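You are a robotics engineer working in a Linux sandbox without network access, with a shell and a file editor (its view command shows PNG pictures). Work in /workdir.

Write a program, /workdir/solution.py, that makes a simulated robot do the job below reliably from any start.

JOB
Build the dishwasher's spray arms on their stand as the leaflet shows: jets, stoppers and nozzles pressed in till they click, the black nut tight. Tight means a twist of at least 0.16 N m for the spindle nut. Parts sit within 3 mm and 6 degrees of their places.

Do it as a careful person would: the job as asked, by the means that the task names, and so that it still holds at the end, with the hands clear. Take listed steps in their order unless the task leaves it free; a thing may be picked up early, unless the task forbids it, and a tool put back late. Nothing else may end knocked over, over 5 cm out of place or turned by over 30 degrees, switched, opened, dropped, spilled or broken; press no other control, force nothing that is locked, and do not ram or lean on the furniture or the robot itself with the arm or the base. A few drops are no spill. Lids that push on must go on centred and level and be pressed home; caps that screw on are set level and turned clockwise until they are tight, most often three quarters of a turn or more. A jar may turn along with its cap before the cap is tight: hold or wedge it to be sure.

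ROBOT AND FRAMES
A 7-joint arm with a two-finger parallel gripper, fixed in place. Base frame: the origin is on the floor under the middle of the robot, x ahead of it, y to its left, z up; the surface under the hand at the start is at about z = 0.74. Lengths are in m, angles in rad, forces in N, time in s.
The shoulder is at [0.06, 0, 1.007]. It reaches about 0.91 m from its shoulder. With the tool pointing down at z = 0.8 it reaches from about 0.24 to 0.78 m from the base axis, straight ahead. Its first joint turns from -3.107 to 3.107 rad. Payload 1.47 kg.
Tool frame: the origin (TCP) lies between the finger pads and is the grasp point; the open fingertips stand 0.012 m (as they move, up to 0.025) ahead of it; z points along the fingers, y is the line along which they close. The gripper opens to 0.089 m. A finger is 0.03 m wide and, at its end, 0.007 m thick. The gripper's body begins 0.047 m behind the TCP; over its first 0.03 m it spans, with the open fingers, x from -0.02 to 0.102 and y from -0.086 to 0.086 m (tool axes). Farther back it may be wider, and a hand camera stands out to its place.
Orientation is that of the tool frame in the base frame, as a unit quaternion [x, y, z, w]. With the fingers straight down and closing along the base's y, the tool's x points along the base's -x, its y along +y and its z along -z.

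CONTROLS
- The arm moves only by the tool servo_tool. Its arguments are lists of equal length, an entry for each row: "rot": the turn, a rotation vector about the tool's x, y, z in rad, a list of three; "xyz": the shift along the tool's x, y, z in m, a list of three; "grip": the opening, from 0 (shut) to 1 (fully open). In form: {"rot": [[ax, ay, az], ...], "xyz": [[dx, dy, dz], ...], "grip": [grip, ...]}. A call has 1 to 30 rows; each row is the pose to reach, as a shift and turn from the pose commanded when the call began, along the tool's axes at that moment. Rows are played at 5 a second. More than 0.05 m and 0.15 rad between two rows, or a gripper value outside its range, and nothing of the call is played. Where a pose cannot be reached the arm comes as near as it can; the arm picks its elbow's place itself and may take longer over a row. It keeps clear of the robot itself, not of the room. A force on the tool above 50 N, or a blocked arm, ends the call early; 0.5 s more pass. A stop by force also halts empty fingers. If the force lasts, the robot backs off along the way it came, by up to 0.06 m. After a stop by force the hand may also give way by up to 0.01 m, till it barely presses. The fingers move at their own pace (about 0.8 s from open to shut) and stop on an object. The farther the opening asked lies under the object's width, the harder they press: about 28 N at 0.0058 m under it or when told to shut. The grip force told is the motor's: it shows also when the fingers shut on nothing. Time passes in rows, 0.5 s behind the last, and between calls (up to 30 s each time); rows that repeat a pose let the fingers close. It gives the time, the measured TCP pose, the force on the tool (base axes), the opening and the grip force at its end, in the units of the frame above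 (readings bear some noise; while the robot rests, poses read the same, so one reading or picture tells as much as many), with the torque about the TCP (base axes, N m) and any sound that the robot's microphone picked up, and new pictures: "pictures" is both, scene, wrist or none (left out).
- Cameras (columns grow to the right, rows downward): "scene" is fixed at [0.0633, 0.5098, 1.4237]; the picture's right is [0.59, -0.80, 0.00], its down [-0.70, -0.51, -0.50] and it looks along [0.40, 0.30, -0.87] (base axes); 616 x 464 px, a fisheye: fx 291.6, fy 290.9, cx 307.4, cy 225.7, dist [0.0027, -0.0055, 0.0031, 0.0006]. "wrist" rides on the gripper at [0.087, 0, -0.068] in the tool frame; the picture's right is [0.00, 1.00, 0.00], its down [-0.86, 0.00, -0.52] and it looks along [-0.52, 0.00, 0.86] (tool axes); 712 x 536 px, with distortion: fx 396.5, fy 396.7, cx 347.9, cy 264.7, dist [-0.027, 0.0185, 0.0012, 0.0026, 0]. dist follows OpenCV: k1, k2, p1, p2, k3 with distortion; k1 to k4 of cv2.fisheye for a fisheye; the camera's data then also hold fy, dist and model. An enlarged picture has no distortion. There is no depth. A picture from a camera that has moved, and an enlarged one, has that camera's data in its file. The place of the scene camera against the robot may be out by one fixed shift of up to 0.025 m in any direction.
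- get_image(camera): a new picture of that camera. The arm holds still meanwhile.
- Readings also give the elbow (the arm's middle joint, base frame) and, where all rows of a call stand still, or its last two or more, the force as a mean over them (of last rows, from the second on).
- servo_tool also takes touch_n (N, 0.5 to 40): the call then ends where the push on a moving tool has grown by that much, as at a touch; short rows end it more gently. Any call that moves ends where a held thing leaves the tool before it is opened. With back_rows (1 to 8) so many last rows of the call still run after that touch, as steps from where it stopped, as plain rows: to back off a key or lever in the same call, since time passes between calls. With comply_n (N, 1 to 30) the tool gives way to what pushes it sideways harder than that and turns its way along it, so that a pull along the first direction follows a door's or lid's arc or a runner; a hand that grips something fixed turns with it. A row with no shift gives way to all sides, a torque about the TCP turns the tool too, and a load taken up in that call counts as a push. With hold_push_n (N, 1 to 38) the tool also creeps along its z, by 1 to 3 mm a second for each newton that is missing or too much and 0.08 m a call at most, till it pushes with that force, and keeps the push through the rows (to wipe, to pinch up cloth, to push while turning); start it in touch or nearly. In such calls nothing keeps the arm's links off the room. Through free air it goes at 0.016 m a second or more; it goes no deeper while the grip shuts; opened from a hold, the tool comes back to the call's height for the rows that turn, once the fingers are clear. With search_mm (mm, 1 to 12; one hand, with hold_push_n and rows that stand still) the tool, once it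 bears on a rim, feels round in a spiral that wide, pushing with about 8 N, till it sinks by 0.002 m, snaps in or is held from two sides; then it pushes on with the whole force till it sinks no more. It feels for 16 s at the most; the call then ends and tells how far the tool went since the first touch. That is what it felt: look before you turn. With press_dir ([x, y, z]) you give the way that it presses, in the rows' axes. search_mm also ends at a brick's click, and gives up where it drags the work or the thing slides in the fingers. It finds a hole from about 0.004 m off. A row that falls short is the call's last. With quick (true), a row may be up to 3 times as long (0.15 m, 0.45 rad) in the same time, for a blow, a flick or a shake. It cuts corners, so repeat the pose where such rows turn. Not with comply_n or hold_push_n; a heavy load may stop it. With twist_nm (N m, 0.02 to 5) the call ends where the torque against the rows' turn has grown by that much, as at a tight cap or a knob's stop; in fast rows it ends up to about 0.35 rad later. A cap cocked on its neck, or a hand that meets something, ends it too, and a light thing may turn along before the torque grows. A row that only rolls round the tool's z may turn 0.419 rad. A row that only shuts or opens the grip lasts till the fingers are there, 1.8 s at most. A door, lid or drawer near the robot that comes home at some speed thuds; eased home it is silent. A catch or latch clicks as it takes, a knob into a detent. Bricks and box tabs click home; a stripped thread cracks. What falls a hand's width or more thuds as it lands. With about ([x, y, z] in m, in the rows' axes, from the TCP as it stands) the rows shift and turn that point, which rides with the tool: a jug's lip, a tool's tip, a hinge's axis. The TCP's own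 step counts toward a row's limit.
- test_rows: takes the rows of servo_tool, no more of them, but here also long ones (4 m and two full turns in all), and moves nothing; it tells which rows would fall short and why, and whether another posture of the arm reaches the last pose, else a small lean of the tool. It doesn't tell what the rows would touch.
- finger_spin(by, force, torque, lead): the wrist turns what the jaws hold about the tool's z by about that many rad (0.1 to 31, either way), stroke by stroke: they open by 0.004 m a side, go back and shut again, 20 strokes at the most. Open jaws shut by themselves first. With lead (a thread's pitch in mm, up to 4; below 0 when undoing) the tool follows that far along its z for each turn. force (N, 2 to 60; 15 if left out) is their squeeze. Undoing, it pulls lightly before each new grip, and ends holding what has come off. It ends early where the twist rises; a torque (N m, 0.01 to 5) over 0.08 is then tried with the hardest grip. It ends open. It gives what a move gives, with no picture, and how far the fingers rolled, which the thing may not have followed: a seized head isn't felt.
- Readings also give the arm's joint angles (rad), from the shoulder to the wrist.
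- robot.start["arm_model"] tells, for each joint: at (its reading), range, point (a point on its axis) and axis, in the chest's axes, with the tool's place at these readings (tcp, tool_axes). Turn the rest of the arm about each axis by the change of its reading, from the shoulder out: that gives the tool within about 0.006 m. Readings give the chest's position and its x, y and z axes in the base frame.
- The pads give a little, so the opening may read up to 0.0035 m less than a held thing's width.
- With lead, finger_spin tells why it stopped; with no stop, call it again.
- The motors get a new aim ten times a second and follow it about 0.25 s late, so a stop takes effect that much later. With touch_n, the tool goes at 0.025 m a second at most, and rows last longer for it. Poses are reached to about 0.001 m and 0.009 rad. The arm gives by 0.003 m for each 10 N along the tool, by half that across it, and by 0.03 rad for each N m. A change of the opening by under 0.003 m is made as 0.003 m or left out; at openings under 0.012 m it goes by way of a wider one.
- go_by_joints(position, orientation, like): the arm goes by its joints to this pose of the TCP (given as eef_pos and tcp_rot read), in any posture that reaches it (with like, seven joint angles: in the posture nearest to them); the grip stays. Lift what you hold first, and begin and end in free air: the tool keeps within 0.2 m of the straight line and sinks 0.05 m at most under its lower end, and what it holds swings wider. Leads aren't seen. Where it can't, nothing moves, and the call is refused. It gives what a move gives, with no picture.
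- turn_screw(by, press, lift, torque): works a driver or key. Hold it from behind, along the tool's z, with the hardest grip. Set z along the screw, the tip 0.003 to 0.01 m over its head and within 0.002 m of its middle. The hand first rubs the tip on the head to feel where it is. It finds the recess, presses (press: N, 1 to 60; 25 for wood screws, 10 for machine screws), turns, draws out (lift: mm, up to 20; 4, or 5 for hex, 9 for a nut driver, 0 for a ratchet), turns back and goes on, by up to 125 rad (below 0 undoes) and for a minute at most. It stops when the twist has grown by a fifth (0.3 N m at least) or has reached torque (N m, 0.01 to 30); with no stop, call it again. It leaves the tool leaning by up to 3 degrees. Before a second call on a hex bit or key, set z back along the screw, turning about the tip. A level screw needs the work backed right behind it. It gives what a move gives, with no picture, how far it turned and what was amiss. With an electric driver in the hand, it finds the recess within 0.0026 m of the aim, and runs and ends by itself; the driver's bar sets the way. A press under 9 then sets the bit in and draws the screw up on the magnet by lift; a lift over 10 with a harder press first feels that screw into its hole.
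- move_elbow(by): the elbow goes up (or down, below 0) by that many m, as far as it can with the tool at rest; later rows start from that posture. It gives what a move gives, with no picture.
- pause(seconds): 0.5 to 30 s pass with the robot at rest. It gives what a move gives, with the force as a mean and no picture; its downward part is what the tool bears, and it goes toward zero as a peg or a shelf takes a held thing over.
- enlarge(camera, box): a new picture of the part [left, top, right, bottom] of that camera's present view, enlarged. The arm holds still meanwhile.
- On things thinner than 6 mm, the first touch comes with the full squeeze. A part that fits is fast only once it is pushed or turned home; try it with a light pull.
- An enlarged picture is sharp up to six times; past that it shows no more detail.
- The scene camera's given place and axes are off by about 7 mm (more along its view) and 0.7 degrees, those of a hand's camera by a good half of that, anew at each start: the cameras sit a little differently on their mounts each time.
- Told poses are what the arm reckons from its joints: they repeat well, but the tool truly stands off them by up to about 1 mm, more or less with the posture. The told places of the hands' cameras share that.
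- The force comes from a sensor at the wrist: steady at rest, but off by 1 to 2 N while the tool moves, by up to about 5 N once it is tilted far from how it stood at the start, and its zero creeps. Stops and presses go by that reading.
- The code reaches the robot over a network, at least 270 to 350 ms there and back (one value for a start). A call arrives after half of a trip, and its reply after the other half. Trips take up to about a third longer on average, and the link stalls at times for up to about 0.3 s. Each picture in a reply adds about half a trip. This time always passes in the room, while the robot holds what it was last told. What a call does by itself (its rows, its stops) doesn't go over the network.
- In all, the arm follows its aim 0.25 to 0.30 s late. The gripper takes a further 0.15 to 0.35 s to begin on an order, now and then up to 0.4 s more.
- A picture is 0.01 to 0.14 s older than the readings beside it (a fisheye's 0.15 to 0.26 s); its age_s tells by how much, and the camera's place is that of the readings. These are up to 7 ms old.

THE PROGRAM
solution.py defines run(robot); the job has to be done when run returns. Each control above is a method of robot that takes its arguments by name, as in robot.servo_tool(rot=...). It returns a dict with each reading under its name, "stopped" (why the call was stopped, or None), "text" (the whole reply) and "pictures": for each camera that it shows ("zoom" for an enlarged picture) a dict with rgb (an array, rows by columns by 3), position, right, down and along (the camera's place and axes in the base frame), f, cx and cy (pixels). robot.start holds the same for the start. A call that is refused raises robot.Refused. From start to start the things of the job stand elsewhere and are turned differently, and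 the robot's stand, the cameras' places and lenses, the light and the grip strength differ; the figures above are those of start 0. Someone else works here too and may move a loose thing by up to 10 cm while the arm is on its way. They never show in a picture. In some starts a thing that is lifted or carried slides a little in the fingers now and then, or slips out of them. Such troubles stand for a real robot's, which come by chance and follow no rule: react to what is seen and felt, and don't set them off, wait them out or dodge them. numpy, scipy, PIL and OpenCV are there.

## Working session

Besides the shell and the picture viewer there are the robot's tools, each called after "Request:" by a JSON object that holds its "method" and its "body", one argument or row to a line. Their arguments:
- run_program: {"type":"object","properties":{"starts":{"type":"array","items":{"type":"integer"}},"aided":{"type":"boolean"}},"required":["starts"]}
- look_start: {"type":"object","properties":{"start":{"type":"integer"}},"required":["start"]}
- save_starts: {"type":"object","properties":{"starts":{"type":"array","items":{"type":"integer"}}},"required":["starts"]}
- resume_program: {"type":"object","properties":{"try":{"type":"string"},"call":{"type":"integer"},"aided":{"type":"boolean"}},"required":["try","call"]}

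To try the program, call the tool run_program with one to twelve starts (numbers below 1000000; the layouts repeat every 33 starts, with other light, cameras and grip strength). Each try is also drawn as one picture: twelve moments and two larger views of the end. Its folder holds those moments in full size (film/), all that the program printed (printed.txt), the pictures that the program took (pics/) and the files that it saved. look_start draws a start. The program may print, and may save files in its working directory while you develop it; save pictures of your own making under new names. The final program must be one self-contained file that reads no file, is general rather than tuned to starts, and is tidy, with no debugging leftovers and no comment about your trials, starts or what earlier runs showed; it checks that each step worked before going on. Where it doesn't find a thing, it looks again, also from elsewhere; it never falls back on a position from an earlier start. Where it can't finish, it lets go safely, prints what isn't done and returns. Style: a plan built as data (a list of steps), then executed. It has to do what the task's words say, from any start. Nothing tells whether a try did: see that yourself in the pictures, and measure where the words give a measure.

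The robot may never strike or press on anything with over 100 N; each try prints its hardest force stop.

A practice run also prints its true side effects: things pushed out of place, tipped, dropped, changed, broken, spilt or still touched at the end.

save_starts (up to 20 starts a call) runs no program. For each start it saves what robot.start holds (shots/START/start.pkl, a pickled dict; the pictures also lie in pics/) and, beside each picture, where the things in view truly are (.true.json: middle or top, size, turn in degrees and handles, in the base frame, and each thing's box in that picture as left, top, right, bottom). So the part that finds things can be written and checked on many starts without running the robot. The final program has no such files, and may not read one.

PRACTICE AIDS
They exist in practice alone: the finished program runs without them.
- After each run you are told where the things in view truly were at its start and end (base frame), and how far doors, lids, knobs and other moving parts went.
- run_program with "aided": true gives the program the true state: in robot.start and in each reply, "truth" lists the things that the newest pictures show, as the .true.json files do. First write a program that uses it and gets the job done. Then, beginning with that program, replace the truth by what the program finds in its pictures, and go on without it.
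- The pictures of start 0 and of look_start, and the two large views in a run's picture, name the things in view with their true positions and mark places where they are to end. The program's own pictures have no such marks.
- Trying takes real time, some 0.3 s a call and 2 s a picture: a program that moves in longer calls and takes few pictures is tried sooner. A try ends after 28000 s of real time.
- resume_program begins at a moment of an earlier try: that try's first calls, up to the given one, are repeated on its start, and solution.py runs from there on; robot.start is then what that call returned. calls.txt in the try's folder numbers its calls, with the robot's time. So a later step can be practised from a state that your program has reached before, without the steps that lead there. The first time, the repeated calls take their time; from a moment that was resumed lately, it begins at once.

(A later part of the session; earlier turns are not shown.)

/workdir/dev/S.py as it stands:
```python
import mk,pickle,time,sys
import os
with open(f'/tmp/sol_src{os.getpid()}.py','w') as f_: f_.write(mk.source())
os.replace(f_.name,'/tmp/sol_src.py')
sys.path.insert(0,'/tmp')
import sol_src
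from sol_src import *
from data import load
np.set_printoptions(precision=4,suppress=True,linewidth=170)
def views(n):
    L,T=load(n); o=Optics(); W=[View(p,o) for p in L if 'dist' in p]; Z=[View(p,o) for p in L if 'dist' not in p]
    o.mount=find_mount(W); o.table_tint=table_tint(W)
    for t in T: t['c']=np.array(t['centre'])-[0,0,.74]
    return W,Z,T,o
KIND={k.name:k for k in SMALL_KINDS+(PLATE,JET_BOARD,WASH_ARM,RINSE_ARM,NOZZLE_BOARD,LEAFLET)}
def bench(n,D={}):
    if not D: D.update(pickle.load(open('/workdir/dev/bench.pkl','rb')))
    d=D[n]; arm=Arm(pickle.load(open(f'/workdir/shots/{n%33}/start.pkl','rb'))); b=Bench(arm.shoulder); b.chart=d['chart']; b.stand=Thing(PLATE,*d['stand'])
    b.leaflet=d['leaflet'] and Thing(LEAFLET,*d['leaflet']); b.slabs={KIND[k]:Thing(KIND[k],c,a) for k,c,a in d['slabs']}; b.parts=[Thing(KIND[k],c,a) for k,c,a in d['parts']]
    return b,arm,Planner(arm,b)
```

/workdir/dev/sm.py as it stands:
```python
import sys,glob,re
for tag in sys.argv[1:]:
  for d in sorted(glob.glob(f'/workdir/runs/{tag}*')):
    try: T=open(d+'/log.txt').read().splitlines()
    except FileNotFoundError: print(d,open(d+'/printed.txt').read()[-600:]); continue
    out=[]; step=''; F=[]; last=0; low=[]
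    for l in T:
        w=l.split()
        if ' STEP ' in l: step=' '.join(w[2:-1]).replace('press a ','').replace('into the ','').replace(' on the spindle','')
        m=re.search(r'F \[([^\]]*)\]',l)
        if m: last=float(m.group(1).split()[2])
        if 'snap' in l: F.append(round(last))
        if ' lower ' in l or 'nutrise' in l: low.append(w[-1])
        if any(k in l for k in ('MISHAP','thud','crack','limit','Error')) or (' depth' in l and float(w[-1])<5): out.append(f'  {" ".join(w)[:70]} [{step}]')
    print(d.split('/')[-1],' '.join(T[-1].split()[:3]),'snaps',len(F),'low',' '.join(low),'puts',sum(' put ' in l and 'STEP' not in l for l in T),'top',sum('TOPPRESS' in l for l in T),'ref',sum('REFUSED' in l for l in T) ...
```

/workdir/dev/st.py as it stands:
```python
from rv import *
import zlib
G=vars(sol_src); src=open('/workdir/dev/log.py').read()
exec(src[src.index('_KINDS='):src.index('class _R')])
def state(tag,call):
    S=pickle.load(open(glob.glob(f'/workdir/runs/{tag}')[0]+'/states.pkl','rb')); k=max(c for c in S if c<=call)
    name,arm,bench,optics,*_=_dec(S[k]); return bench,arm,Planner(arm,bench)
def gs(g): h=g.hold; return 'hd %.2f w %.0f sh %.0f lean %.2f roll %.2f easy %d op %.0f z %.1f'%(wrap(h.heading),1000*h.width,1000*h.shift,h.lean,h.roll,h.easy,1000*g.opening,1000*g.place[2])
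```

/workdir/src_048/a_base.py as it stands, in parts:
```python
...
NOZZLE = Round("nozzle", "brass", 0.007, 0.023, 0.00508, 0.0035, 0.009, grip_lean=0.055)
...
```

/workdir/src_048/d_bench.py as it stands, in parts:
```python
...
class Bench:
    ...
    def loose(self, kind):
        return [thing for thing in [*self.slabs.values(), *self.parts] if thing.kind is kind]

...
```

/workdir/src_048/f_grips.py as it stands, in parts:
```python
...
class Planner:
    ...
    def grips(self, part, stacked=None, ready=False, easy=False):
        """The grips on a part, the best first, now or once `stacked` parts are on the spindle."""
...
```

Request:
{"method": "run_program", "body": {
  "starts": [105,106,107,108,109,110,111,112,113,114,115,130]
}}

```text
start 105: the program ran to its end; ended at 1672 s after 852 calls; force stops 0; side effects: none; picture: runs/048_start105/film.png
truly, at the start (base frame, m): bearing ring middle [0.587, -0.102, 0.744], turned 122.0 degrees; wash arm middle [0.485, 0.331, 0.749], turned -46.0 degrees; spacer middle [0.732, 0.174, 0.753], turned 142.0 degrees; rinse arm middle [0.323, 0.147, 0.748], turned -48.0 degrees; bearing ring middle [0.814, 0.023, 0.744], turned -150.0 degrees; wash jet middle [0.342, 0.604, 0.749], turned -108.0 degrees; wash jet middle [0.295, 0.276, 0.748], turned 161.0 degrees; wash jet middle [0.385, 0.326, 0.756], turned 45.0 degrees; wash jet middle [0.054, 0.455, 0.748], turned 17.0 degrees; wash jet middle [0.214, 0.34, 0.748], turned 9.0 degrees; wash jet middle [0.537, 0.404, 0.748], turned 102.0 degrees; flush stopper middle [0.439, 0.491, 0.748], turned -54.0 degrees; flush stopper middle [0.179, 0.369, 0.748], turned 13.0 degrees; rinse nozzle middle [0.784, 0.187, 0.747], turned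 11.0 degrees; rinse nozzle middle [0.477, 0.12, 0.747], turned -174.0 degrees; rinse nozzle middle [0.628, 0.274, 0.747], turned 130.0 degrees
truly, at the end (base frame, m): wash arm middle [0.417, 0.275, 0.788], turned 135.0 degrees; spacer middle [0.417, 0.275, 0.81], turned 165.0 degrees; rinse arm middle [0.417, 0.275, 0.831], turned -136.0 degrees; bearing ring middle [0.417, 0.275, 0.843], turned -113.0 degrees; wash jet middle [0.509, 0.183, 0.801], turned 176.0 degrees; wash jet middle [0.452, 0.24, 0.801], turned -97.0 degrees; wash jet middle [0.382, 0.311, 0.801], turned -66.0 degrees; wash jet middle [0.325, 0.368, 0.801], turned 121.0 degrees; wash jet middle [0.481, 0.212, 0.801], turned -103.0 degrees; wash jet middle [0.354, 0.339, 0.801], turned 170.0 degrees; flush stopper middle [0.297, 0.396, 0.801], turned -174.0 degrees; flush stopper middle [0.537, 0.155, 0.801], turned -121.0 degrees; rinse nozzle middle [0.505, 0.36, 0.842], turned 166.0 degrees; rinse nozzle middle [0.372, 0.233, 0.843], turned 133.0 degrees; rinse nozzle middle [0.461, 0.318, 0.843], turned 135.0 degrees; rinse nozzle middle [0.329, 0.191, 0.843], turned 133.0 degrees
press a jet into the wash arm at -0.050 m: the jet doesn't sit right in the fingers
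press a jet into the wash arm at -0.130 m: the part slipped out of the fingers
The spray arms are built.

start 106: the program ran to its end; ended at 1488 s after 767 calls; force stops 0; side effects: none; picture: runs/048_start106/film.png
truly, at the start (base frame, m): bearing ring middle [0.477, 0.04, 0.744], turned 48.0 degrees; wash arm middle [0.455, 0.342, 0.749], turned 140.0 degrees; spacer middle [0.516, 0.1, 0.753], turned 38.0 degrees; rinse arm middle [0.331, 0.183, 0.748], turned -42.0 degrees; bearing ring middle [0.355, 0.248, 0.744], turned 81.0 degrees; wash jet middle [0.412, 0.562, 0.748], turned 124.0 degrees; wash jet middle [0.184, 0.301, 0.748], turned -92.0 degrees; wash jet middle [0.295, 0.325, 0.748], turned -163.0 degrees; wash jet middle [0.118, 0.401, 0.748], turned 98.0 degrees; wash jet middle [0.231, 0.338, 0.748], turned -18.0 degrees; wash jet middle [0.068, 0.414, 0.748], turned 22.0 degrees; flush stopper middle [0.159, 0.355, 0.748], turned 119.0 degrees; flush stopper middle [0.215, 0.381, 0.748], turned -152.0 degrees; rinse nozzle middle [0.428, 0.203, 0.747], turned -116.0 degrees; rinse nozzle middle [0.65, 0.165, 0.747], turned 141.0 degrees; rinse nozzle middle [0.689, -0.088, 0.747], turned 47.0 degrees
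truly, at the end (base frame, m): bearing ring middle [0.417, 0.275, 0.843], turned 78.0 degrees; wash arm middle [0.417, 0.276, 0.788], turned -45.0 degrees; spacer middle [0.417, 0.276, 0.81], turned 46.0 degrees; rinse arm middle [0.417, 0.275, 0.831], turned -136.0 degrees; wash jet middle [0.509, 0.184, 0.801], turned -94.0 degrees; wash jet middle [0.452, 0.24, 0.801], turned -113.0 degrees; wash jet middle [0.324, 0.367, 0.801], turned 163.0 degrees; wash jet middle [0.353, 0.339, 0.801], turned 173.0 degrees; wash jet middle [0.381, 0.311, 0.801], turned 91.0 degrees; wash jet middle [0.481, 0.212, 0.801], turned -99.0 degrees; flush stopper middle [0.537, 0.156, 0.801], turned -117.0 degrees; flush stopper middle [0.296, 0.395, 0.801], turned -175.0 degrees; rinse nozzle middle [0.372, 0.232, 0.842], turned 92.0 degrees; rinse nozzle middle [0.461, 0.319, 0.842], turned 134.0 degrees; rinse nozzle middle [0.504, 0.361, 0.842], turned 131.0 degrees; rinse nozzle middle [0.329, 0.191, 0.843], turned 136.0 degrees
The spray arms are built.

start 107: the program ran to its end; ended at 1822 s after 970 calls; force stops 0; side effects: none; picture: runs/048_start107/film.png
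truly, at the start (base frame, m): bearing ring middle [0.741, 0.29, 0.744], turned 1.0 degrees; wash arm middle [0.529, 0.553, 0.749], turned -43.0 degrees; spacer middle [0.832, 0.203, 0.753], turned 97.0 degrees; rinse arm middle [0.338, 0.331, 0.748], turned -44.0 degrees; bearing ring middle [0.587, 0.021, 0.744], turned -91.0 degrees; wash jet middle [0.454, 0.526, 0.748], turned 22.0 degrees; wash jet middle [0.45, 0.428, 0.756], turned -115.0 degrees; flush stopper middle [0.137, 0.501, 0.748], turned 145.0 degrees; flush stopper middle [0.372, 0.618, 0.748], turned -120.0 degrees; rinse nozzle middle [0.516, 0.187, 0.747], turned -91.0 degrees; rinse nozzle middle [0.54, 0.099, 0.747], turned -127.0 degrees; rinse nozzle middle [0.541, 0.405, 0.747], turned 120.0 degrees; rinse nozzle middle [0.596, 0.402, 0.747], turned 152.0 degrees; spindle nut middle [0.699, -0.003, 0.75], turned 35.0 degrees
truly, at the end (base frame, m): bearing ring middle [0.452, 0.381, 0.843], turned 24.0 degrees; wash arm middle [0.452, 0.382, 0.788], turned -45.0 degrees; spacer middle [0.453, 0.382, 0.81], turned 127.0 degrees; rinse arm middle [0.452, 0.382, 0.831], turned -136.0 degrees; wash jet middle [0.544, 0.289, 0.801], turned -103.0 degrees; wash jet middle [0.389, 0.445, 0.801], turned -89.0 degrees; wash jet middle [0.361, 0.474, 0.801], turned -125.0 degrees; wash jet middle [0.488, 0.346, 0.801], turned -115.0 degrees; wash jet middle [0.417, 0.417, 0.801], turned -170.0 degrees; wash jet middle [0.516, 0.318, 0.801], turned 113.0 degrees; flush stopper middle [0.333, 0.502, 0.801], turned -134.0 degrees; flush stopper middle [0.572, 0.261, 0.801], turned -172.0 degrees; rinse nozzle middle [0.408, 0.339, 0.843], turned 132.0 degrees; rinse nozzle middle [0.497, 0.424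, 0.842], turned 136.0 degrees; rinse nozzle middle [0.364, 0.297, 0.843], turned 89.0 degrees; rinse nozzle middle [0.54, 0.466, 0.842], turned -137.0 degrees
press a jet into the wash arm at -0.050 m: the part slipped out of the fingers
press a jet into the wash arm at +0.050 m: the jet isn't where it was
press a nozzle into the rinse arm at +0.122 m: the part slipped out of the fingers
The spray arms are built.

start 108: the program ran to its end; ended at 1598 s after 842 calls; force stops 0; side effects: none; picture: runs/048_start108/film.png
truly, at the start (base frame, m): bearing ring middle [0.784, 0.03, 0.744], turned 107.0 degrees; wash arm middle [0.525, 0.375, 0.749], turned 135.0 degrees; spacer middle [0.843, 0.149, 0.753], turned -140.0 degrees; rinse arm middle [0.342, 0.215, 0.748], turned 124.0 degrees; bearing ring middle [0.486, 0.099, 0.744], turned -101.0 degrees; wash jet middle [0.243, 0.448, 0.748], turned 45.0 degrees; wash jet middle [0.194, 0.261, 0.748], turned -134.0 degrees; wash jet middle [0.301, 0.506, 0.748], turned 158.0 degrees; wash jet middle [0.225, 0.221, 0.748], turned 177.0 degrees; wash jet middle [0.416, 0.409, 0.748], turned -116.0 degrees; wash jet middle [0.221, 0.578, 0.748], turned -135.0 degrees; flush stopper middle [0.22, 0.381, 0.748], turned -101.0 degrees; flush stopper middle [0.354, 0.319, 0.756], turned 180.0 degrees; rinse nozzle middle [0.476, 0.239, 0.755], turned 136.0 degrees; rinse nozzle middle [0.629, 0.191, 0.747], turned 39.0 degrees; spindle nut middle [0.486, -0.003, 0.75], turned -121.0 degrees
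truly, at the end (base frame, m): wash arm middle [0.417, 0.276, 0.788], turned -45.0 degrees; rinse arm middle [0.417, 0.276, 0.831], turned 45.0 degrees; wash jet middle [0.509, 0.184, 0.801], turned -104.0 degrees; wash jet middle [0.353, 0.339, 0.801], turned 170.0 degrees; wash jet middle [0.481, 0.212, 0.801], turned -101.0 degrees; wash jet middle [0.452, 0.24, 0.801], turned -94.0 degrees; wash jet middle [0.381, 0.311, 0.801], turned 97.0 degrees; wash jet middle [0.325, 0.367, 0.801], turned 179.0 degrees; flush stopper middle [0.296, 0.395, 0.801], turned -174.0 degrees; flush stopper middle [0.537, 0.156, 0.801], turned 79.0 degrees; rinse nozzle middle [0.503, 0.362, 0.842], turned 55.0 degrees; rinse nozzle middle [0.331, 0.189, 0.843], turned 134.0 degrees; rinse nozzle middle [0.461, 0.319, 0.842], turned 130.0 degrees; rinse nozzle middle [0.373, 0.232, 0.843], turned 135.0 degrees; spindle nut middle [0.417, 0.276, 0.859], turned -75.0 degrees; nozzle board middle [0.59, 0.025, 0.747], turned -45.0 degrees
press a stopper into the wash arm at +0.170 m: the part slipped out of the fingers
put the bearing ring on the spindle: the fingers missed the bearing ring
The spray arms are built.

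start 109: the program ran to its end; ended at 2027 s after 1070 calls; force stops 0; side effects: none; picture: runs/048_start109/film.png
truly, at the start (base frame, m): bearing ring middle [0.703, -0.153, 0.744], turned -133.0 degrees; wash arm middle [0.554, 0.313, 0.749], turned -46.0 degrees; spacer middle [0.766, 0.007, 0.753], turned -151.0 degrees; rinse arm middle [0.415, 0.126, 0.748], turned -50.0 degrees; bearing ring middle [0.835, 0.008, 0.744], turned -45.0 degrees; wash jet middle [0.302, 0.446, 0.758], turned 62.0 degrees; wash jet middle [0.5, 0.194, 0.756], turned 172.0 degrees; wash jet middle [0.44, 0.519, 0.748], turned -109.0 degrees; wash jet middle [0.418, 0.567, 0.748], turned -121.0 degrees; wash jet middle [0.258, 0.589, 0.748], turned 66.0 degrees; wash jet middle [0.412, 0.305, 0.756], turned -57.0 degrees; flush stopper middle [0.138, 0.352, 0.748], turned -23.0 degrees; flush stopper middle [0.386, 0.204, 0.749], turned 23.0 degrees; rinse nozzle middle [0.769, 0.095, 0.747], turned 58.0 degrees; rinse nozzle middle [0.842, 0.124, 0.747], turned 160.0 degrees; rinse nozzle middle [0.846, 0.233, 0.747], turned 85.0 degrees
truly, at the end (base frame, m): bearing ring middle [0.453, 0.241, 0.844], turned -90.0 degrees; wash arm middle [0.453, 0.241, 0.788], turned 135.0 degrees; spacer middle [0.453, 0.24, 0.81], turned -117.0 degrees; rinse arm middle [0.453, 0.241, 0.831], turned -134.0 degrees; wash jet middle [0.361, 0.332, 0.801], turned 156.0 degrees; wash jet middle [0.417, 0.276, 0.801], turned 118.0 degrees; wash jet middle [0.545, 0.149, 0.801], turned -106.0 degrees; wash jet middle [0.488, 0.205, 0.801], turned -105.0 degrees; wash jet middle [0.389, 0.304, 0.801], turned 76.0 degrees; wash jet middle [0.517, 0.177,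 0.801], turned -56.0 degrees; flush stopper middle [0.332, 0.361, 0.801], turned 179.0 degrees; flush stopper middle [0.573, 0.121, 0.801], turned 87.0 degrees; rinse nozzle middle [0.495, 0.285, 0.845], turned 151.0 degrees; rinse nozzle middle [0.951, 0.27, 0.747], turned 89.0 degrees; rinse nozzle middle [0.409, 0.196, 0.841], turned 134.0 degrees; spindle nut middle [0.453, 0.241, 0.859], turned -159.0 degrees
put the bearing ring on the spindle: the fingers missed the bearing ring
press a jet into the wash arm at -0.050 m: the part slipped out of the fingers
press a nozzle into the rinse arm at -0.122 m: the part slipped out of the fingers
press a nozzle into the rinse arm at -0.122 m: the part slipped out of the fingers
press a nozzle into the rinse arm at +0.122 m: the fingers find no room at the nozzle
press a nozzle into the rinse arm at +0.122 m: the fingers find no room at the nozzle
press a nozzle into the rinse arm at +0.122 m: the fingers find no room at the nozzle
press a nozzle into the rinse arm at +0.122 m: the fingers find no room at the nozzle
press a nozzle into the rinse arm at +0.122 m: the fingers find no room at the nozzle
Not done: press a nozzle into the rinse arm at +0.122 m; leave the rinse arm crosswise

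start 110: the program ran to its end; ended at 1714 s after 920 calls; force stops 0; side effects: none; picture: runs/048_start110/film.png
truly, at the start (base frame, m): bearing ring middle [0.599, 0.021, 0.744], turned -152.0 degrees; wash arm middle [0.565, 0.475, 0.749], turned 117.0 degrees; spacer middle [0.8, 0.244, 0.753], turned 34.0 degrees; rinse arm middle [0.398, 0.281, 0.748], turned -50.0 degrees; bearing ring middle [0.818, 0.173, 0.744], turned -50.0 degrees; wash jet middle [0.265, 0.399, 0.749], turned 34.0 degrees; wash jet middle [0.147, 0.503, 0.748], turned -62.0 degrees; wash jet middle [0.283, 0.437, 0.748], turned 137.0 degrees; wash jet middle [0.145, 0.558, 0.748], turned 156.0 degrees; wash jet middle [0.195, 0.624, 0.748], turned 35.0 degrees; wash jet middle [0.412, 0.666, 0.748], turned 129.0 degrees; flush stopper middle [0.225, 0.44, 0.748], turned -170.0 degrees; flush stopper middle [0.489, 0.268, 0.748], turned -47.0 degrees; rinse nozzle middle [0.468, 0.126, 0.747], turned -94.0 degrees; rinse nozzle middle [0.721, 0.276, 0.747], turned 72.0 degrees; rinse nozzle middle [0.862, 0.213, 0.747], turned 94.0 degrees
truly, at the end (base frame, m): wash arm middle [0.488, 0.346, 0.788], turned -45.0 degrees; spacer middle [0.488, 0.347, 0.81], turned 14.0 degrees; rinse arm middle [0.488, 0.346, 0.831], turned -136.0 degrees; bearing ring middle [0.487, 0.346, 0.843], turned -24.0 degrees; wash jet middle [0.452, 0.382, 0.801], turned -129.0 degrees; wash jet middle [0.523, 0.311, 0.801], turned -130.0 degrees; wash jet middle [0.395, 0.438, 0.801], turned -130.0 degrees; wash jet middle [0.424, 0.41, 0.801], turned -172.0 degrees; wash jet middle [0.551, 0.283, 0.801], turned -133.0 degrees; wash jet middle [0.58, 0.254, 0.801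], turned -102.0 degrees; flush stopper middle [0.608, 0.226, 0.801], turned -100.0 degrees; flush stopper middle [0.367, 0.466, 0.801], turned -152.0 degrees; rinse nozzle middle [0.532, 0.39, 0.842], turned 135.0 degrees; rinse nozzle middle [0.4, 0.261, 0.842], turned 122.0 degrees; rinse nozzle middle [0.575, 0.432, 0.842], turned 153.0 degrees; rinse nozzle middle [0.443, 0.303, 0.843], turned -51.0 degrees
press a jet into the wash arm at -0.050 m: the jet doesn't sit right in the fingers
press a jet into the wash arm at +0.130 m: the part slipped out of the fingers
The spray arms are built.

start 111: the program ran to its end; ended at 1720 s after 874 calls; force stops 0; side effects: none; picture: runs/048_start111/film.png
truly, at the start (base frame, m): bearing ring middle [0.805, -0.071, 0.744], turned -30.0 degrees; wash arm middle [0.569, 0.286, 0.749], turned -44.0 degrees; spacer middle [0.819, 0.167, 0.753], turned 55.0 degrees; rinse arm middle [0.379, 0.14, 0.748], turned -51.0 degrees; bearing ring middle [0.652, 0.295, 0.744], turned -36.0 degrees; wash jet middle [0.224, 0.262, 0.748], turned 149.0 degrees; wash jet middle [0.355, 0.076, 0.749], turned -16.0 degrees; wash jet middle [0.453, 0.119, 0.749], turned 81.0 degrees; wash jet middle [0.421, 0.321, 0.756], turned 178.0 degrees; wash jet middle [0.245, 0.184, 0.748], turned -147.0 degrees; flush stopper middle [0.29, 0.308, 0.748], turned -5.0 degrees; rinse nozzle middle [0.791, 0.084, 0.747], turned -172.0 degrees; rinse nozzle middle [0.575, 0.181, 0.747], turned -47.0 degrees; rinse nozzle middle [0.556, -0.051, 0.747], turned 55.0 degrees; rinse nozzle middle [0.738, 0.243, 0.747], turned 77.0 degrees; spindle nut middle [0.586, 0.013, 0.75], turned 177.0 degrees
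truly, at the end (base frame, m): bearing ring middle [0.488, 0.205, 0.843], turned 2.0 degrees; wash arm middle [0.488, 0.205, 0.788], turned 135.0 degrees; spacer middle [0.488, 0.205, 0.81], turned 69.0 degrees; rinse arm middle [0.488, 0.205, 0.831], turned -136.0 degrees; wash jet middle [0.551, 0.141, 0.801], turned -129.0 degrees; wash jet middle [0.523, 0.169, 0.801], turned -105.0 degrees; wash jet middle [0.452, 0.24, 0.801], turned -85.0 degrees; wash jet middle [0.396, 0.297, 0.801], turned 92.0 degrees; wash jet middle [0.424, 0.268, 0.801], turned 97.0 degrees; wash jet middle [0.58, 0.113, 0.801], turned -154.0 degrees; flush stopper middle [0.367, 0.325, 0.801], turned 96.0 degrees; flush stopper middle [0.608, 0.085, 0.801], turned -137.0 degrees; rinse nozzle middle [0.576, 0.289, 0.842], turned 170.0 degrees; rinse nozzle middle [0.443, 0.162, 0.842], turned 167.0 degrees; rinse nozzle middle [0.532, 0.248, 0.842], turned 135.0 degrees; rinse nozzle middle [0.4, 0.12, 0.842], turned 102.0 degrees
press a jet into the wash arm at -0.050 m: the hole isn't to be seen
The spray arms are built.

start 112: the program ran to its end; ended at 1551 s after 795 calls; force stops 0; side effects: none; picture: runs/048_start112/film.png
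truly, at the start (base frame, m): bearing ring middle [0.615, 0.159, 0.744], turned -63.0 degrees; wash arm middle [0.463, 0.393, 0.749], turned -44.0 degrees; spacer middle [0.535, -0.071, 0.753], turned 15.0 degrees; rinse arm middle [0.311, 0.242, 0.748], turned 126.0 degrees; bearing ring middle [0.508, 0.144, 0.744], turned 16.0 degrees; wash jet middle [0.089, 0.423, 0.749], turned -92.0 degrees; wash jet middle [0.101, 0.612, 0.749], turned 151.0 degrees; wash jet middle [0.442, 0.675, 0.748], turned -141.0 degrees; wash jet middle [0.139, 0.371, 0.748], turned -2.0 degrees; wash jet middle [0.063, 0.458, 0.748], turned -127.0 degrees; wash jet middle [0.36, 0.413, 0.748], turned 111.0 degrees; flush stopper middle [0.338, 0.589, 0.748], turned 158.0 degrees; flush stopper middle [0.247, 0.715, 0.748], turned 90.0 degrees; rinse nozzle middle [0.729, 0.2, 0.747], turned 57.0 degrees; rinse nozzle middle [0.419, 0.273, 0.755], turned 50.0 degrees; rinse nozzle middle [0.682, 0.035, 0.747], turned 132.0 degrees
truly, at the end (base frame, m): wash arm middle [0.382, 0.311, 0.788], turned 135.0 degrees; rinse arm middle [0.381, 0.311, 0.831], turned 44.0 degrees; wash jet middle [0.417, 0.275, 0.801], turned -91.0 degrees; wash jet middle [0.445, 0.247, 0.801], turned -127.0 degrees; wash jet middle [0.474, 0.219, 0.801], turned -99.0 degrees; wash jet middle [0.346, 0.346, 0.801], turned 179.0 degrees; wash jet middle [0.318, 0.374, 0.801], turned -172.0 degrees; wash jet middle [0.29, 0.403, 0.801], turned 156.0 degrees; flush stopper middle [0.502, 0.191, 0.801], turned -96.0 degrees; flush stopper middle [0.261, 0.431, 0.801], turned -165.0 degrees; rinse nozzle middle [0.469, 0.396, 0.842], turned 148.0 degrees; rinse nozzle middle [0.426, 0.354, 0.842], turned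 -126.0 degrees; rinse nozzle middle [0.294, 0.226, 0.842], turned -42.0 degrees; rinse nozzle middle [0.337, 0.268, 0.842], turned 136.0 degrees; spindle nut middle [0.382, 0.311, 0.859], turned 81.0 degrees; leaflet middle [0.638, 0.477, 0.873], turned -33.0 degrees
clear the stand: the nozzle isn't where it was
clear the stand: the fingers missed the nozzle
The spray arms are built.

start 113: the program ran to its end; ended at 1565 s after 791 calls; force stops 0; side effects: none; picture: runs/048_start113/film.png
truly, at the start (base frame, m): bearing ring middle [0.464, 0.026, 0.744], turned -150.0 degrees; wash arm middle [0.498, 0.357, 0.749], turned -46.0 degrees; spacer middle [0.62, 0.135, 0.753], turned -118.0 degrees; rinse arm middle [0.247, 0.255, 0.748], turned 135.0 degrees; bearing ring middle [0.398, 0.214, 0.744], turned 73.0 degrees; wash jet middle [0.079, 0.494, 0.748], turned 130.0 degrees; wash jet middle [0.429, 0.31, 0.756], turned 123.0 degrees; wash jet middle [0.322, 0.569, 0.748], turned -64.0 degrees; wash jet middle [0.132, 0.585, 0.748], turned 68.0 degrees; wash jet middle [0.102, 0.368, 0.748], turned -10.0 degrees; wash jet middle [0.081, 0.429, 0.748], turned -160.0 degrees; flush stopper middle [0.199, 0.366, 0.748], turned 126.0 degrees; flush stopper middle [0.327, 0.245, 0.748], turned -125.0 degrees; rinse nozzle middle [0.443, 0.127, 0.747], turned -25.0 degrees; rinse nozzle middle [0.441, 0.245, 0.755], turned -169.0 degrees; rinse nozzle middle [0.563, 0.168, 0.755], turned -123.0 degrees
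truly, at the end (base frame, m): wash arm middle [0.417, 0.276, 0.788], turned 135.0 degrees; spacer middle [0.417, 0.276, 0.81], turned -95.0 degrees; rinse arm middle [0.417, 0.276, 0.831], turned 45.0 degrees; wash jet middle [0.325, 0.368, 0.801], turned -3.0 degrees; wash jet middle [0.382, 0.311, 0.801], turned -89.0 degrees; wash jet middle [0.509, 0.184, 0.801], turned -112.0 degrees; wash jet middle [0.481, 0.212, 0.801], turned -100.0 degrees; wash jet middle [0.452, 0.24, 0.801], turned -94.0 degrees; wash jet middle [0.353, 0.339, 0.801], turned 174.0 degrees; flush stopper middle [0.297, 0.396, 0.801], turned -175.0 degrees; flush stopper middle [0.537, 0.155, 0.801], turned -117.0 degrees; rinse nozzle middle [0.373, 0.232, 0.842], turned 134.0 degrees; rinse nozzle middle [0.503, 0.362, 0.842], turned 100.0 degrees; rinse nozzle middle [0.461, 0.319, 0.842], turned 105.0 degrees; rinse nozzle middle [0.33, 0.189, 0.842], turned 136.0 degrees; spindle nut middle [0.417, 0.276, 0.859], turned -160.0 degrees
press a jet into the wash arm at +0.090 m: the jet isn't where it was
The spray arms are built.

start 114: the program ran to its end; ended at 1490 s after 768 calls; force stops 0; side effects: none; picture: runs/048_start114/film.png
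truly, at the start (base frame, m): bearing ring middle [0.556, -0.355, 0.744], turned -63.0 degrees; wash arm middle [0.611, 0.053, 0.749], turned 105.0 degrees; spacer middle [0.524, -0.165, 0.753], turned -180.0 degrees; rinse arm middle [0.375, -0.049, 0.748], turned -114.0 degrees; bearing ring middle [0.629, -0.197, 0.744], turned -28.0 degrees; wash jet middle [0.586, 0.271, 0.749], turned 177.0 degrees; wash jet middle [0.673, 0.363, 0.749], turned 127.0 degrees; wash jet middle [0.353, 0.211, 0.748], turned -96.0 degrees; wash jet middle [0.477, 0.455, 0.748], turned -100.0 degrees; wash jet middle [0.413, 0.17, 0.748], turned -143.0 degrees; wash jet middle [0.41, 0.211, 0.748], turned -177.0 degrees; flush stopper middle [0.419, 0.119, 0.748], turned -46.0 degrees; flush stopper middle [0.635, 0.413, 0.748], turned 162.0 degrees; rinse nozzle middle [0.411, -0.346, 0.747], turned 3.0 degrees; rinse nozzle middle [0.504, 0.09, 0.755], turned 50.0 degrees; rinse nozzle middle [0.454, -0.369, 0.747], turned -158.0 degrees
truly, at the end (base frame, m): wash arm middle [0.49, 0.05, 0.788], turned 90.0 degrees; spacer middle [0.49, 0.05, 0.81], turned -154.0 degrees; rinse arm middle [0.49, 0.05, 0.831], turned -180.0 degrees; wash jet middle [0.489, -0.04, 0.801], turned -21.0 degrees; wash jet middle [0.489, -0.08, 0.801], turned -142.0 degrees; wash jet middle [0.49, 0.14, 0.801], turned 144.0 degrees; wash jet middle [0.49, 0.18, 0.801], turned 150.0 degrees; wash jet middle [0.49, 0.0, 0.801], turned -41.0 degrees; wash jet middle [0.49, 0.1, 0.801], turned 139.0 degrees; flush stopper middle [0.49, 0.22, 0.801], turned 156.0 degrees; flush stopper middle [0.489, -0.12, 0.801], turned -115.0 degrees; rinse nozzle middle [0.551, 0.05, 0.842], turned -98.0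 degrees; rinse nozzle middle [0.428, 0.05, 0.843], turned -102.0 degrees; rinse nozzle middle [0.368, 0.049, 0.842], turned 96.0 degrees; rinse nozzle middle [0.611, 0.051, 0.842], turned -56.0 degrees; spindle nut middle [0.49, 0.05, 0.859], turned 53.0 degrees
put the rinse arm on the spindle: the part slipped out of the fingers
The spray arms are built.

start 115: the program ran to its end; ended at 1665 s after 864 calls; force stops 0; side effects: none; picture: runs/048_start115/film.png
truly, at the start (base frame, m): bearing ring middle [0.75, -0.268, 0.744], turned -71.0 degrees; wash arm middle [0.665, -0.058, 0.749], turned -96.0 degrees; spacer middle [0.603, -0.52, 0.753], turned 152.0 degrees; rinse arm middle [0.427, -0.173, 0.748], turned -88.0 degrees; bearing ring middle [0.65, -0.344, 0.744], turned 143.0 degrees; wash jet middle [0.545, 0.35, 0.748], turned 90.0 degrees; wash jet middle [0.399, 0.321, 0.749], turned 161.0 degrees; wash jet middle [0.49, -0.014, 0.748], turned 77.0 degrees; wash jet middle [0.733, 0.106, 0.748], turned 86.0 degrees; wash jet middle [0.548, -0.025, 0.756], turned 2.0 degrees; wash jet middle [0.413, 0.052, 0.748], turned -61.0 degrees; flush stopper middle [0.627, 0.313, 0.748], turned 117.0 degrees; flush stopper middle [0.583, 0.127, 0.748], turned -170.0 degrees; rinse nozzle middle [0.376, -0.446, 0.747], turned 128.0 degrees; rinse nozzle middle [0.732, -0.453, 0.747], turned -99.0 degrees; rinse nozzle middle [0.362, -0.338, 0.747], turned 56.0 degrees
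truly, at the end (base frame, m): bearing ring middle [0.539, -0.1, 0.843], turned -54.0 degrees; wash arm middle [0.54, -0.1, 0.788], turned 90.0 degrees; spacer middle [0.54, -0.1, 0.81], turned -176.0 degrees; rinse arm middle [0.539, -0.1, 0.831], turned -180.0 degrees; wash jet middle [0.54, 0.03, 0.801], turned 134.0 degrees; wash jet middle [0.54, -0.19, 0.801], turned -159.0 degrees; wash jet middle [0.54, -0.23, 0.801], turned 170.0 degrees; wash jet middle [0.54, -0.01, 0.801], turned 129.0 degrees; wash jet middle [0.54, -0.15, 0.801], turned -168.0 degrees; wash jet middle [0.54, -0.05, 0.801], turned -140.0 degrees; flush stopper middle [0.54, 0.07, 0.801], turned 141.0 degrees; flush stopper middle [0.54, -0.27, 0.801], turned -159.0 degrees; rinse nozzle middle [0.417, -0.101, 0.842], turned 96.0 degrees; rinse nozzle middle [0.661, -0.1, 0.842], turned 58.0 degrees; rinse nozzle middle [0.601, -0.1, 0.842], turned -139.0 degrees; rinse nozzle middle [0.477, -0.1, 0.842], turned 83.0 degrees
press a nozzle into the rinse arm at +0.062 m: the part slipped out of the fingers
The spray arms are built.

start 130: the program ran to its end; ended at 1518 s after 768 calls; force stops 0; side effects: none; picture: runs/048_start130/film.png
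truly, at the start (base frame, m): bearing ring middle [0.356, 0.111, 0.744], turned -63.0 degrees; wash arm middle [0.472, 0.381, 0.749], turned -45.0 degrees; spacer middle [0.537, 0.403, 0.753], turned -3.0 degrees; rinse arm middle [0.393, 0.182, 0.748], turned -52.0 degrees; bearing ring middle [0.642, -0.074, 0.744], turned 34.0 degrees; wash jet middle [0.355, 0.34, 0.756], turned -77.0 degrees; wash jet middle [0.257, 0.305, 0.749], turned 178.0 degrees; wash jet middle [0.236, 0.27, 0.749], turned -26.0 degrees; wash jet middle [0.204, 0.357, 0.748], turned -24.0 degrees; wash jet middle [0.324, 0.571, 0.748], turned -16.0 degrees; wash jet middle [0.121, 0.533, 0.748], turned 68.0 degrees; flush stopper middle [0.265, 0.211, 0.748], turned -117.0 degrees; flush stopper middle [0.475, 0.295, 0.748], turned 30.0 degrees; rinse nozzle middle [0.513, -0.06, 0.747], turned 179.0 degrees; rinse nozzle middle [0.594, 0.196, 0.747], turned 6.0 degrees; rinse nozzle middle [0.322, 0.155, 0.747], turned -110.0 degrees
truly, at the end (base frame, m): wash arm middle [0.417, 0.276, 0.788], turned 135.0 degrees; spacer middle [0.417, 0.276, 0.81], turned 35.0 degrees; rinse arm middle [0.417, 0.276, 0.831], turned 45.0 degrees; bearing ring middle [0.417, 0.275, 0.843], turned 80.0 degrees; wash jet middle [0.381, 0.311, 0.801], turned 106.0 degrees; wash jet middle [0.325, 0.367, 0.801], turned -147.0 degrees; wash jet middle [0.509, 0.184, 0.801], turned -100.0 degrees; wash jet middle [0.452, 0.24, 0.801], turned -96.0 degrees; wash jet middle [0.353, 0.339, 0.801], turned 168.0 degrees; wash jet middle [0.48, 0.212, 0.801], turned -100.0 degrees; flush stopper middle [0.296, 0.396, 0.801], turned -175.0 degrees; flush stopper middle [0.537, 0.155, 0.801], turned -103.0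 degrees; rinse nozzle middle [0.503, 0.362, 0.842], turned -38.0 degrees; rinse nozzle middle [0.46, 0.32, 0.842], turned 134.0 degrees; rinse nozzle middle [0.373, 0.231, 0.842], turned 105.0 degrees; rinse nozzle middle [0.331, 0.189, 0.842], turned 136.0 degrees
The spray arms are built.
```

```bash
cd /workdir/dev; python3 sm.py 048 | cut -c1-220 | head -70; grep -n -B8 -A4 "slipped" ../runs/048_start109/log.txt | cut -c1-190 | tail -42
```

```text
048_start105 852 END 1520s snaps 12 low -1.2 -0.7 -0.1 -0.9 0.6 -0.0 8.0 0.4 puts 6 top 1 ref 0
  124 MISHAP the jet doesn't sit right in the fingers [380.7 291. 100.7] [jet wash arm at -0.050 m]
  314 MISHAP the part slipped out of the fingers [326.5 510. 99.8] [jet wash arm at -0.130 m]
048_start106 767 END 1385s snaps 12 low -2.3 0.4 0.9 0.3 0.5 0.4 8.3 0.6 puts 4 top 1 ref 0
048_start107 970 END 1637s snaps 12 low -2.0 0.3 -0.4 0.5 0.1 1.0 0.9 9.1 1.7 puts 9 top 2 ref 0
  124 MISHAP the part slipped out of the fingers [454.2 469.6 140.7] [jet wash arm at -0.050 m]
  185 MISHAP the jet isn't where it was [ 88.2 527.7 87.9] [jet wash arm at +0.050 m]
  895 MISHAP the part slipped out of the fingers [593.9 402.2 65.6] [nozzle rinse arm at +0.122 m]
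048_start108 842 END 1453s snaps 12 low -1.4 1.4 -0.3 -0.7 0.3 -0.2 7.8 0.5 puts 6 top 1 ref 0
  446 servo_tool thud stopped in row 5: the held thing left the tool; th [stopper wash arm at +0.170 m]
  446 MISHAP the part slipped out of the fingers [499.3 248.3 146.7] [stopper wash arm at +0.170 m]
  591 MISHAP the fingers missed the bearing ring [787.1 29.8 28.7] [put the bearing ring]
048_start109 1070 END 1765s snaps 11 low -1.7 -0.6 -0.8 0.1 0.9 0.2 8.2 0.8 puts 12 top 1 ref 0
  92 MISHAP the fingers missed the bearing ring [ 702.1 -152.6 26.3] [put the bearing ring]
  197 go_by_joints thud the held thing left the tool; the commanded pose [jet wash arm at -0.050 m]
  197 MISHAP the part slipped out of the fingers [431.2 364.8 136.9] [jet wash arm at -0.050 m]
  876 MISHAP the part slipped out of the fingers [838.6 217.6 88.4] [nozzle rinse arm at -0.122 m]
  922 MISHAP the part slipped out of the fingers [687.2 127.6 87. ] [nozzle rinse arm at -0.122 m]
  985 MISHAP the fingers find no room at the nozzle [846.3 233.8 199.8] [nozzle rinse arm at +0.122 m]
  1003 MISHAP the fingers find no room at the nozzle [845.8 233.1 200.6] [nozzle rinse arm at +0.122 m]
  1021 MISHAP the fingers find no room at the nozzle [847. 233.4 199.9] [nozzle rinse arm at +0.122 m]
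048_start110 920 END 1569s snaps 12 low -2.0 -0.2 -0.3 -0.2 0.3 0.2 8.2 0.7 puts 8 top 2 ref 0
  103 MISHAP the jet doesn't sit right in the fingers [445.3 365. 101.2] [jet wash arm at -0.050 m]
  360 MISHAP the part slipped out of the fingers [463.1 520.9 47.3] [jet wash arm at +0.130 m]
048_start111 874 END 1529s snaps 12 low -2.4 0.1 -0.7 -0.4 0.4 0.3 8.4 0.7 puts 8 top 2 ref 0
  126 MISHAP the hole isn't to be seen [452.1 221.6 100.8] [jet wash arm at -0.050 m]
048_start112 795 END 1467s snaps 12 low -1.7 -0.1 -0.6 -0.9 0.9 0.5 8.1 0.8 puts 5 top 0 ref 0
  37 MISHAP the nozzle isn't where it was [419.6 272.6 94.2] [clear the stand]
  62 MISHAP the fingers missed the nozzle [420.2 273.2 34.5] [clear the stand]
048_start113 791 END 1453s snaps 12 low -2.3 0.1 -0.4 -0.3 0.8 0.6 8.6 1.2 puts 5 top 2 ref 0
  289 MISHAP the jet isn't where it was [ 66.9 483.1 88. ] [jet wash arm at +0.090 m]
048_start114 768 END 1451s snaps 12 low -2.3 0.2 0.6 0.8 0.3 0.2 8.4 0.9 puts 5 top 2 ref 0
  15 MISHAP there is no way to a point of view [ 537.5 -255.7 317. ] [find the stand and the parts]
  488 MISHAP the part slipped out of the fingers [388.8 -16.8 83.2] [put the rinse arm]
  498 MISHAP there is no way to a point of view [ 533.6 -261.5 317.1] [put the rinse arm]
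048_start115 864 END 1499s snaps 12 low -2.2 -0.7 -0.8 -0.7 0.6 0.2 8.2 0.5 puts 8 top 2 ref 0
  708 servo_tool thud stopped in row 10: the held thing left the tool; t [nozzle rinse arm at +0.062 m]
  708 MISHAP the part slipped out of the fingers [ 529.1 -248.4 132.1] [nozzle rinse arm at +0.062 m]
048_start130 768 END 1472s snaps 12 low -1.6 -0.1 -0.3 0.2 0.3 0.2 8.2 0.9 puts 4 top 2 ref 0
81-184   refit jet [257.4 281.6   8.2] [ 0.2 -0.3  0. ] -0.01 [0.95]
82-187   refit jet [257.5 281.2   8.2] [ 0.2 -1.2  0. ] -0.03 [0.95]
83-188  grip jet [257.7 280.    8.2] [-0.06  1.    0.  ] ready True lean -0.14 roll 0.0 shift -0.015 op 0.027 easy w 17.0
84-189     mv [256.4 296.4  27.8] d [-0.3 -0.3 -0.1] F [ 0.3 -0.1  0.3] T [-0.01  0.07  0.  ] o 26.8 
85-190     mv [256.4 296.4  27.7] d [-0.3 -0.3 -0.2] F [ 0.2 -0.2  0.3] T [0.   0.06 0.  ] o 16.8 
86-191     mv [256.7 296.1  87.7] d [ 0.  -0.6 -0.2] F [ 0.3 -0.2  0.1] T [ 0.    0.06 -0.02] o 16.8 
87-196   fixposture [ 0.23  0.04 -0.47  0.03  0.3  -0.09 -0.16] [ 0.4 -0.6 -0.4]
88-197    go_by_joints thud the held thing left the tool; the commanded pose is now the measured o
89:197 MISHAP the part slipped out of the fingers [431.2 364.8 136.9]
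90-210  survey ['jet board', 'rinse arm', 'nozzle board'] True 0 {'jet': 6, 'stopper': 2, 'nozzle': 4, 'spacer': 1, 'bearing ring': 1, 'spindle nut': 1}
91-213   refit jet [681.5  98.3   8.2] [-0.3 -0.1  0. ] -0.01 [0.94]
92-216   refit jet [681.2  98.2   8.2] [-1.  -1.3  0. ] -0.01 [0.93]
93-217  grip jet [680.1  96.9   8.2] [0.99 0.15 0.  ] ready True lean -0.14 roll 0.0 shift -0.015 op 0.027 easy w 17.0
--
440-859 STEP press a nozzle into the rinse arm at -0.122 m 1487s
441-865   rinse 0.012
442-868   refit nozzle [846.5 233.5   6.7] [-0.  -0.4  0. ] -0.0 [0.92]
443-872   refit nozzle [846.5 233.1   6.7] [0. 0. 0.] 0.0 []
444-873  grip nozzle [846.5 233.1   6.7] [0.09 1.   0.  ] ready False lean 0.95 roll -0.16 shift -0.01 op 0.022  w 17.6
445-874     mv [838.1 217.8  30. ] d [-0.3  0.5  0.6] F [0.  0.4 2.1] T [0.02 0.07 0.06] o 22.4 
446-875     mv [837.8 217.5  29.9] d [-0.6  0.2  0.5] F [-1.6 -0.1  3.1] T [0.03 0.09 0.09] o 11.2 
447-876    servo_tool None stopped in row 2: the held thing left the tool; the commanded pose is 
448:876 MISHAP the part slipped out of the fingers [838.6 217.6  88.4]
449-881   rinse 0.013
450-891  survey ['jet board', 'nozzle board'] True 0 {'jet': 0, 'stopper': 0, 'nozzle': 2, 'spacer': 0, 'bearing ring': 0, 'spindle nut': 0}
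451-893   rinse 0.012
452-896   refit nozzle [842.6 125.6   6.7] [-0.2 -0.3  0. ] 0.01 [0.92]
--
458-907     mv [696.9 122.   29.6] d [0.  0.  0.3] F [-0.1  0.1  0.9] T [-0.07  0.1  -0.06] o 14.0 touch
459-910  put nozzle [700.  120.    6.7]
460-914   refit nozzle [700.6 120.8   6.7] [-0.2 -0.4  0. ] 0.04 [0.92]
461-918   refit nozzle [700.4 120.5   6.7] [ 1.1 -0.8  0. ] -0.02 [0.93]
462-919  grip nozzle [701.5 119.7   6.7] [-0.87  0.5   0.  ] ready True lean -0.055 roll 0.0 shift -0.015 op 0.024 easy w 14.0
463-920     mv [687.1 128.1  27.1] d [ 0.   0.2 -0.1] F [-0.3  0.2  0.1] T [-0.12  0.11 -0.01] o 23.6 
464-921     mv [687.1 128.1  27.5] d [0.  0.2 0.3] F [-0.3  0.   0. ] T [-0.09  0.1  -0.01] o 13.6 
465-922    servo_tool None stopped in row 2: the held thing left the tool; the commanded pose is 
466:922 MISHAP the part slipped out of the fingers [687.2 127.6  87. ]
467-927   rinse 0.012
468-937  survey ['jet board', 'nozzle board'] True 0 {'jet': 0, 'stopper': 0, 'nozzle': 2, 'spacer': 0, 'bearing ring': 0, 'spindle nut': 0}
469-939   rinse 0.012
470-942   refit nozzle [701.9 121.6   6.7] [-0.2 -0.5  0. ] 0.02 [0.93]
```

```bash
cd /workdir/dev; export OMP_NUM_THREADS=1; cat rv.py | head -30; grep -h "grip nozzle \[84[5-7]" ../runs/0*_start{10,43,76}/log.txt | cut -c1-150; python3 - <<'E'
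from st import *
b,arm,pl=state('048_start109',859)
for p in b.loose(NOZZLE): print(p.centre,p.axis)
p=max(b.loose(NOZZLE),key=lambda p:p.centre[1])
print(b.leaflet.centre,b.leaflet.axis,b.clutter,[(k.name,s.centre) for k,s in b.slabs.items()])
for g in islice(pl.grips(p),12): print(gs(g))
E
python3 rv.py 048_start109 867 868 872
```

```text
from S import *
import glob
def run_views(tag):
    d=glob.glob(f'/workdir/runs/{tag}*')[0]
    V,mount,tint_=pickle.load(open(d+'/views.pkl','rb')); o=Optics(mount,tint_); out={}
    for n,p,op in V:
        p['rgb']=np.ascontiguousarray(cv2.imdecode(p['rgb'],1)[...,::-1]); out[n]=View(p,o,op)
    return out
def sheet(ims,f='/tmp/m.png',w=440,cols=3):
    ims=[cv2.resize(np.ascontiguousarray(i[...,::-1]),(w,w*3//4),interpolation=cv2.INTER_AREA) for i in ims]
    while len(ims)%cols: ims.append(0*ims[0])
    cv2.imwrite(f,np.vstack([np.hstack(ims[i:i+cols]) for i in range(0,len(ims),cols)]))
if __name__=='__main__':
    V=run_views(sys.argv[1]); ns=[min(V,key=lambda k:abs(k-int(a))) for a in sys.argv[2:]]; print(ns)
    sheet([V[n].rgb for n in ns],w=440 if len(ns)>2 else 660,cols=min(3,len(ns)))
756  grip nozzle [847.1 233.3   6.7] [0.09 1.   0.  ] ready False lean 0.95 roll -0.16 shift -0.01 op 0.022
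752  grip nozzle [846.5 232.    6.7] [0.1 1.  0. ] ready False lean 0.95 roll 0.0 shift -0.01 op 0.027  w 21.2
[0.8432 0.1273 0.0067] [-0.9363  0.3511  0.    ]
[0.8462 0.2362 0.0067] [0.0739 0.9973 0.    ]
[0.6803 0.4068 0.135 ] [ 0.7342 -0.6789  0.    ] [] [('jet board', array([0.2693, 0.4449, 0.007 ])), ('nozzle board', array([ 0.6266, -0.0113,  0.007 ]))]
hd 0.90 w 21 sh -10 lean 0.80 roll 0.16 easy 0 op 25 z 31.0
hd 0.90 w 21 sh -10 lean 0.95 roll 0.16 easy 0 op 25 z 29.7
[867, 868, 872]grep: ../runs/0*_start43/log.txt: No such file or directory
```

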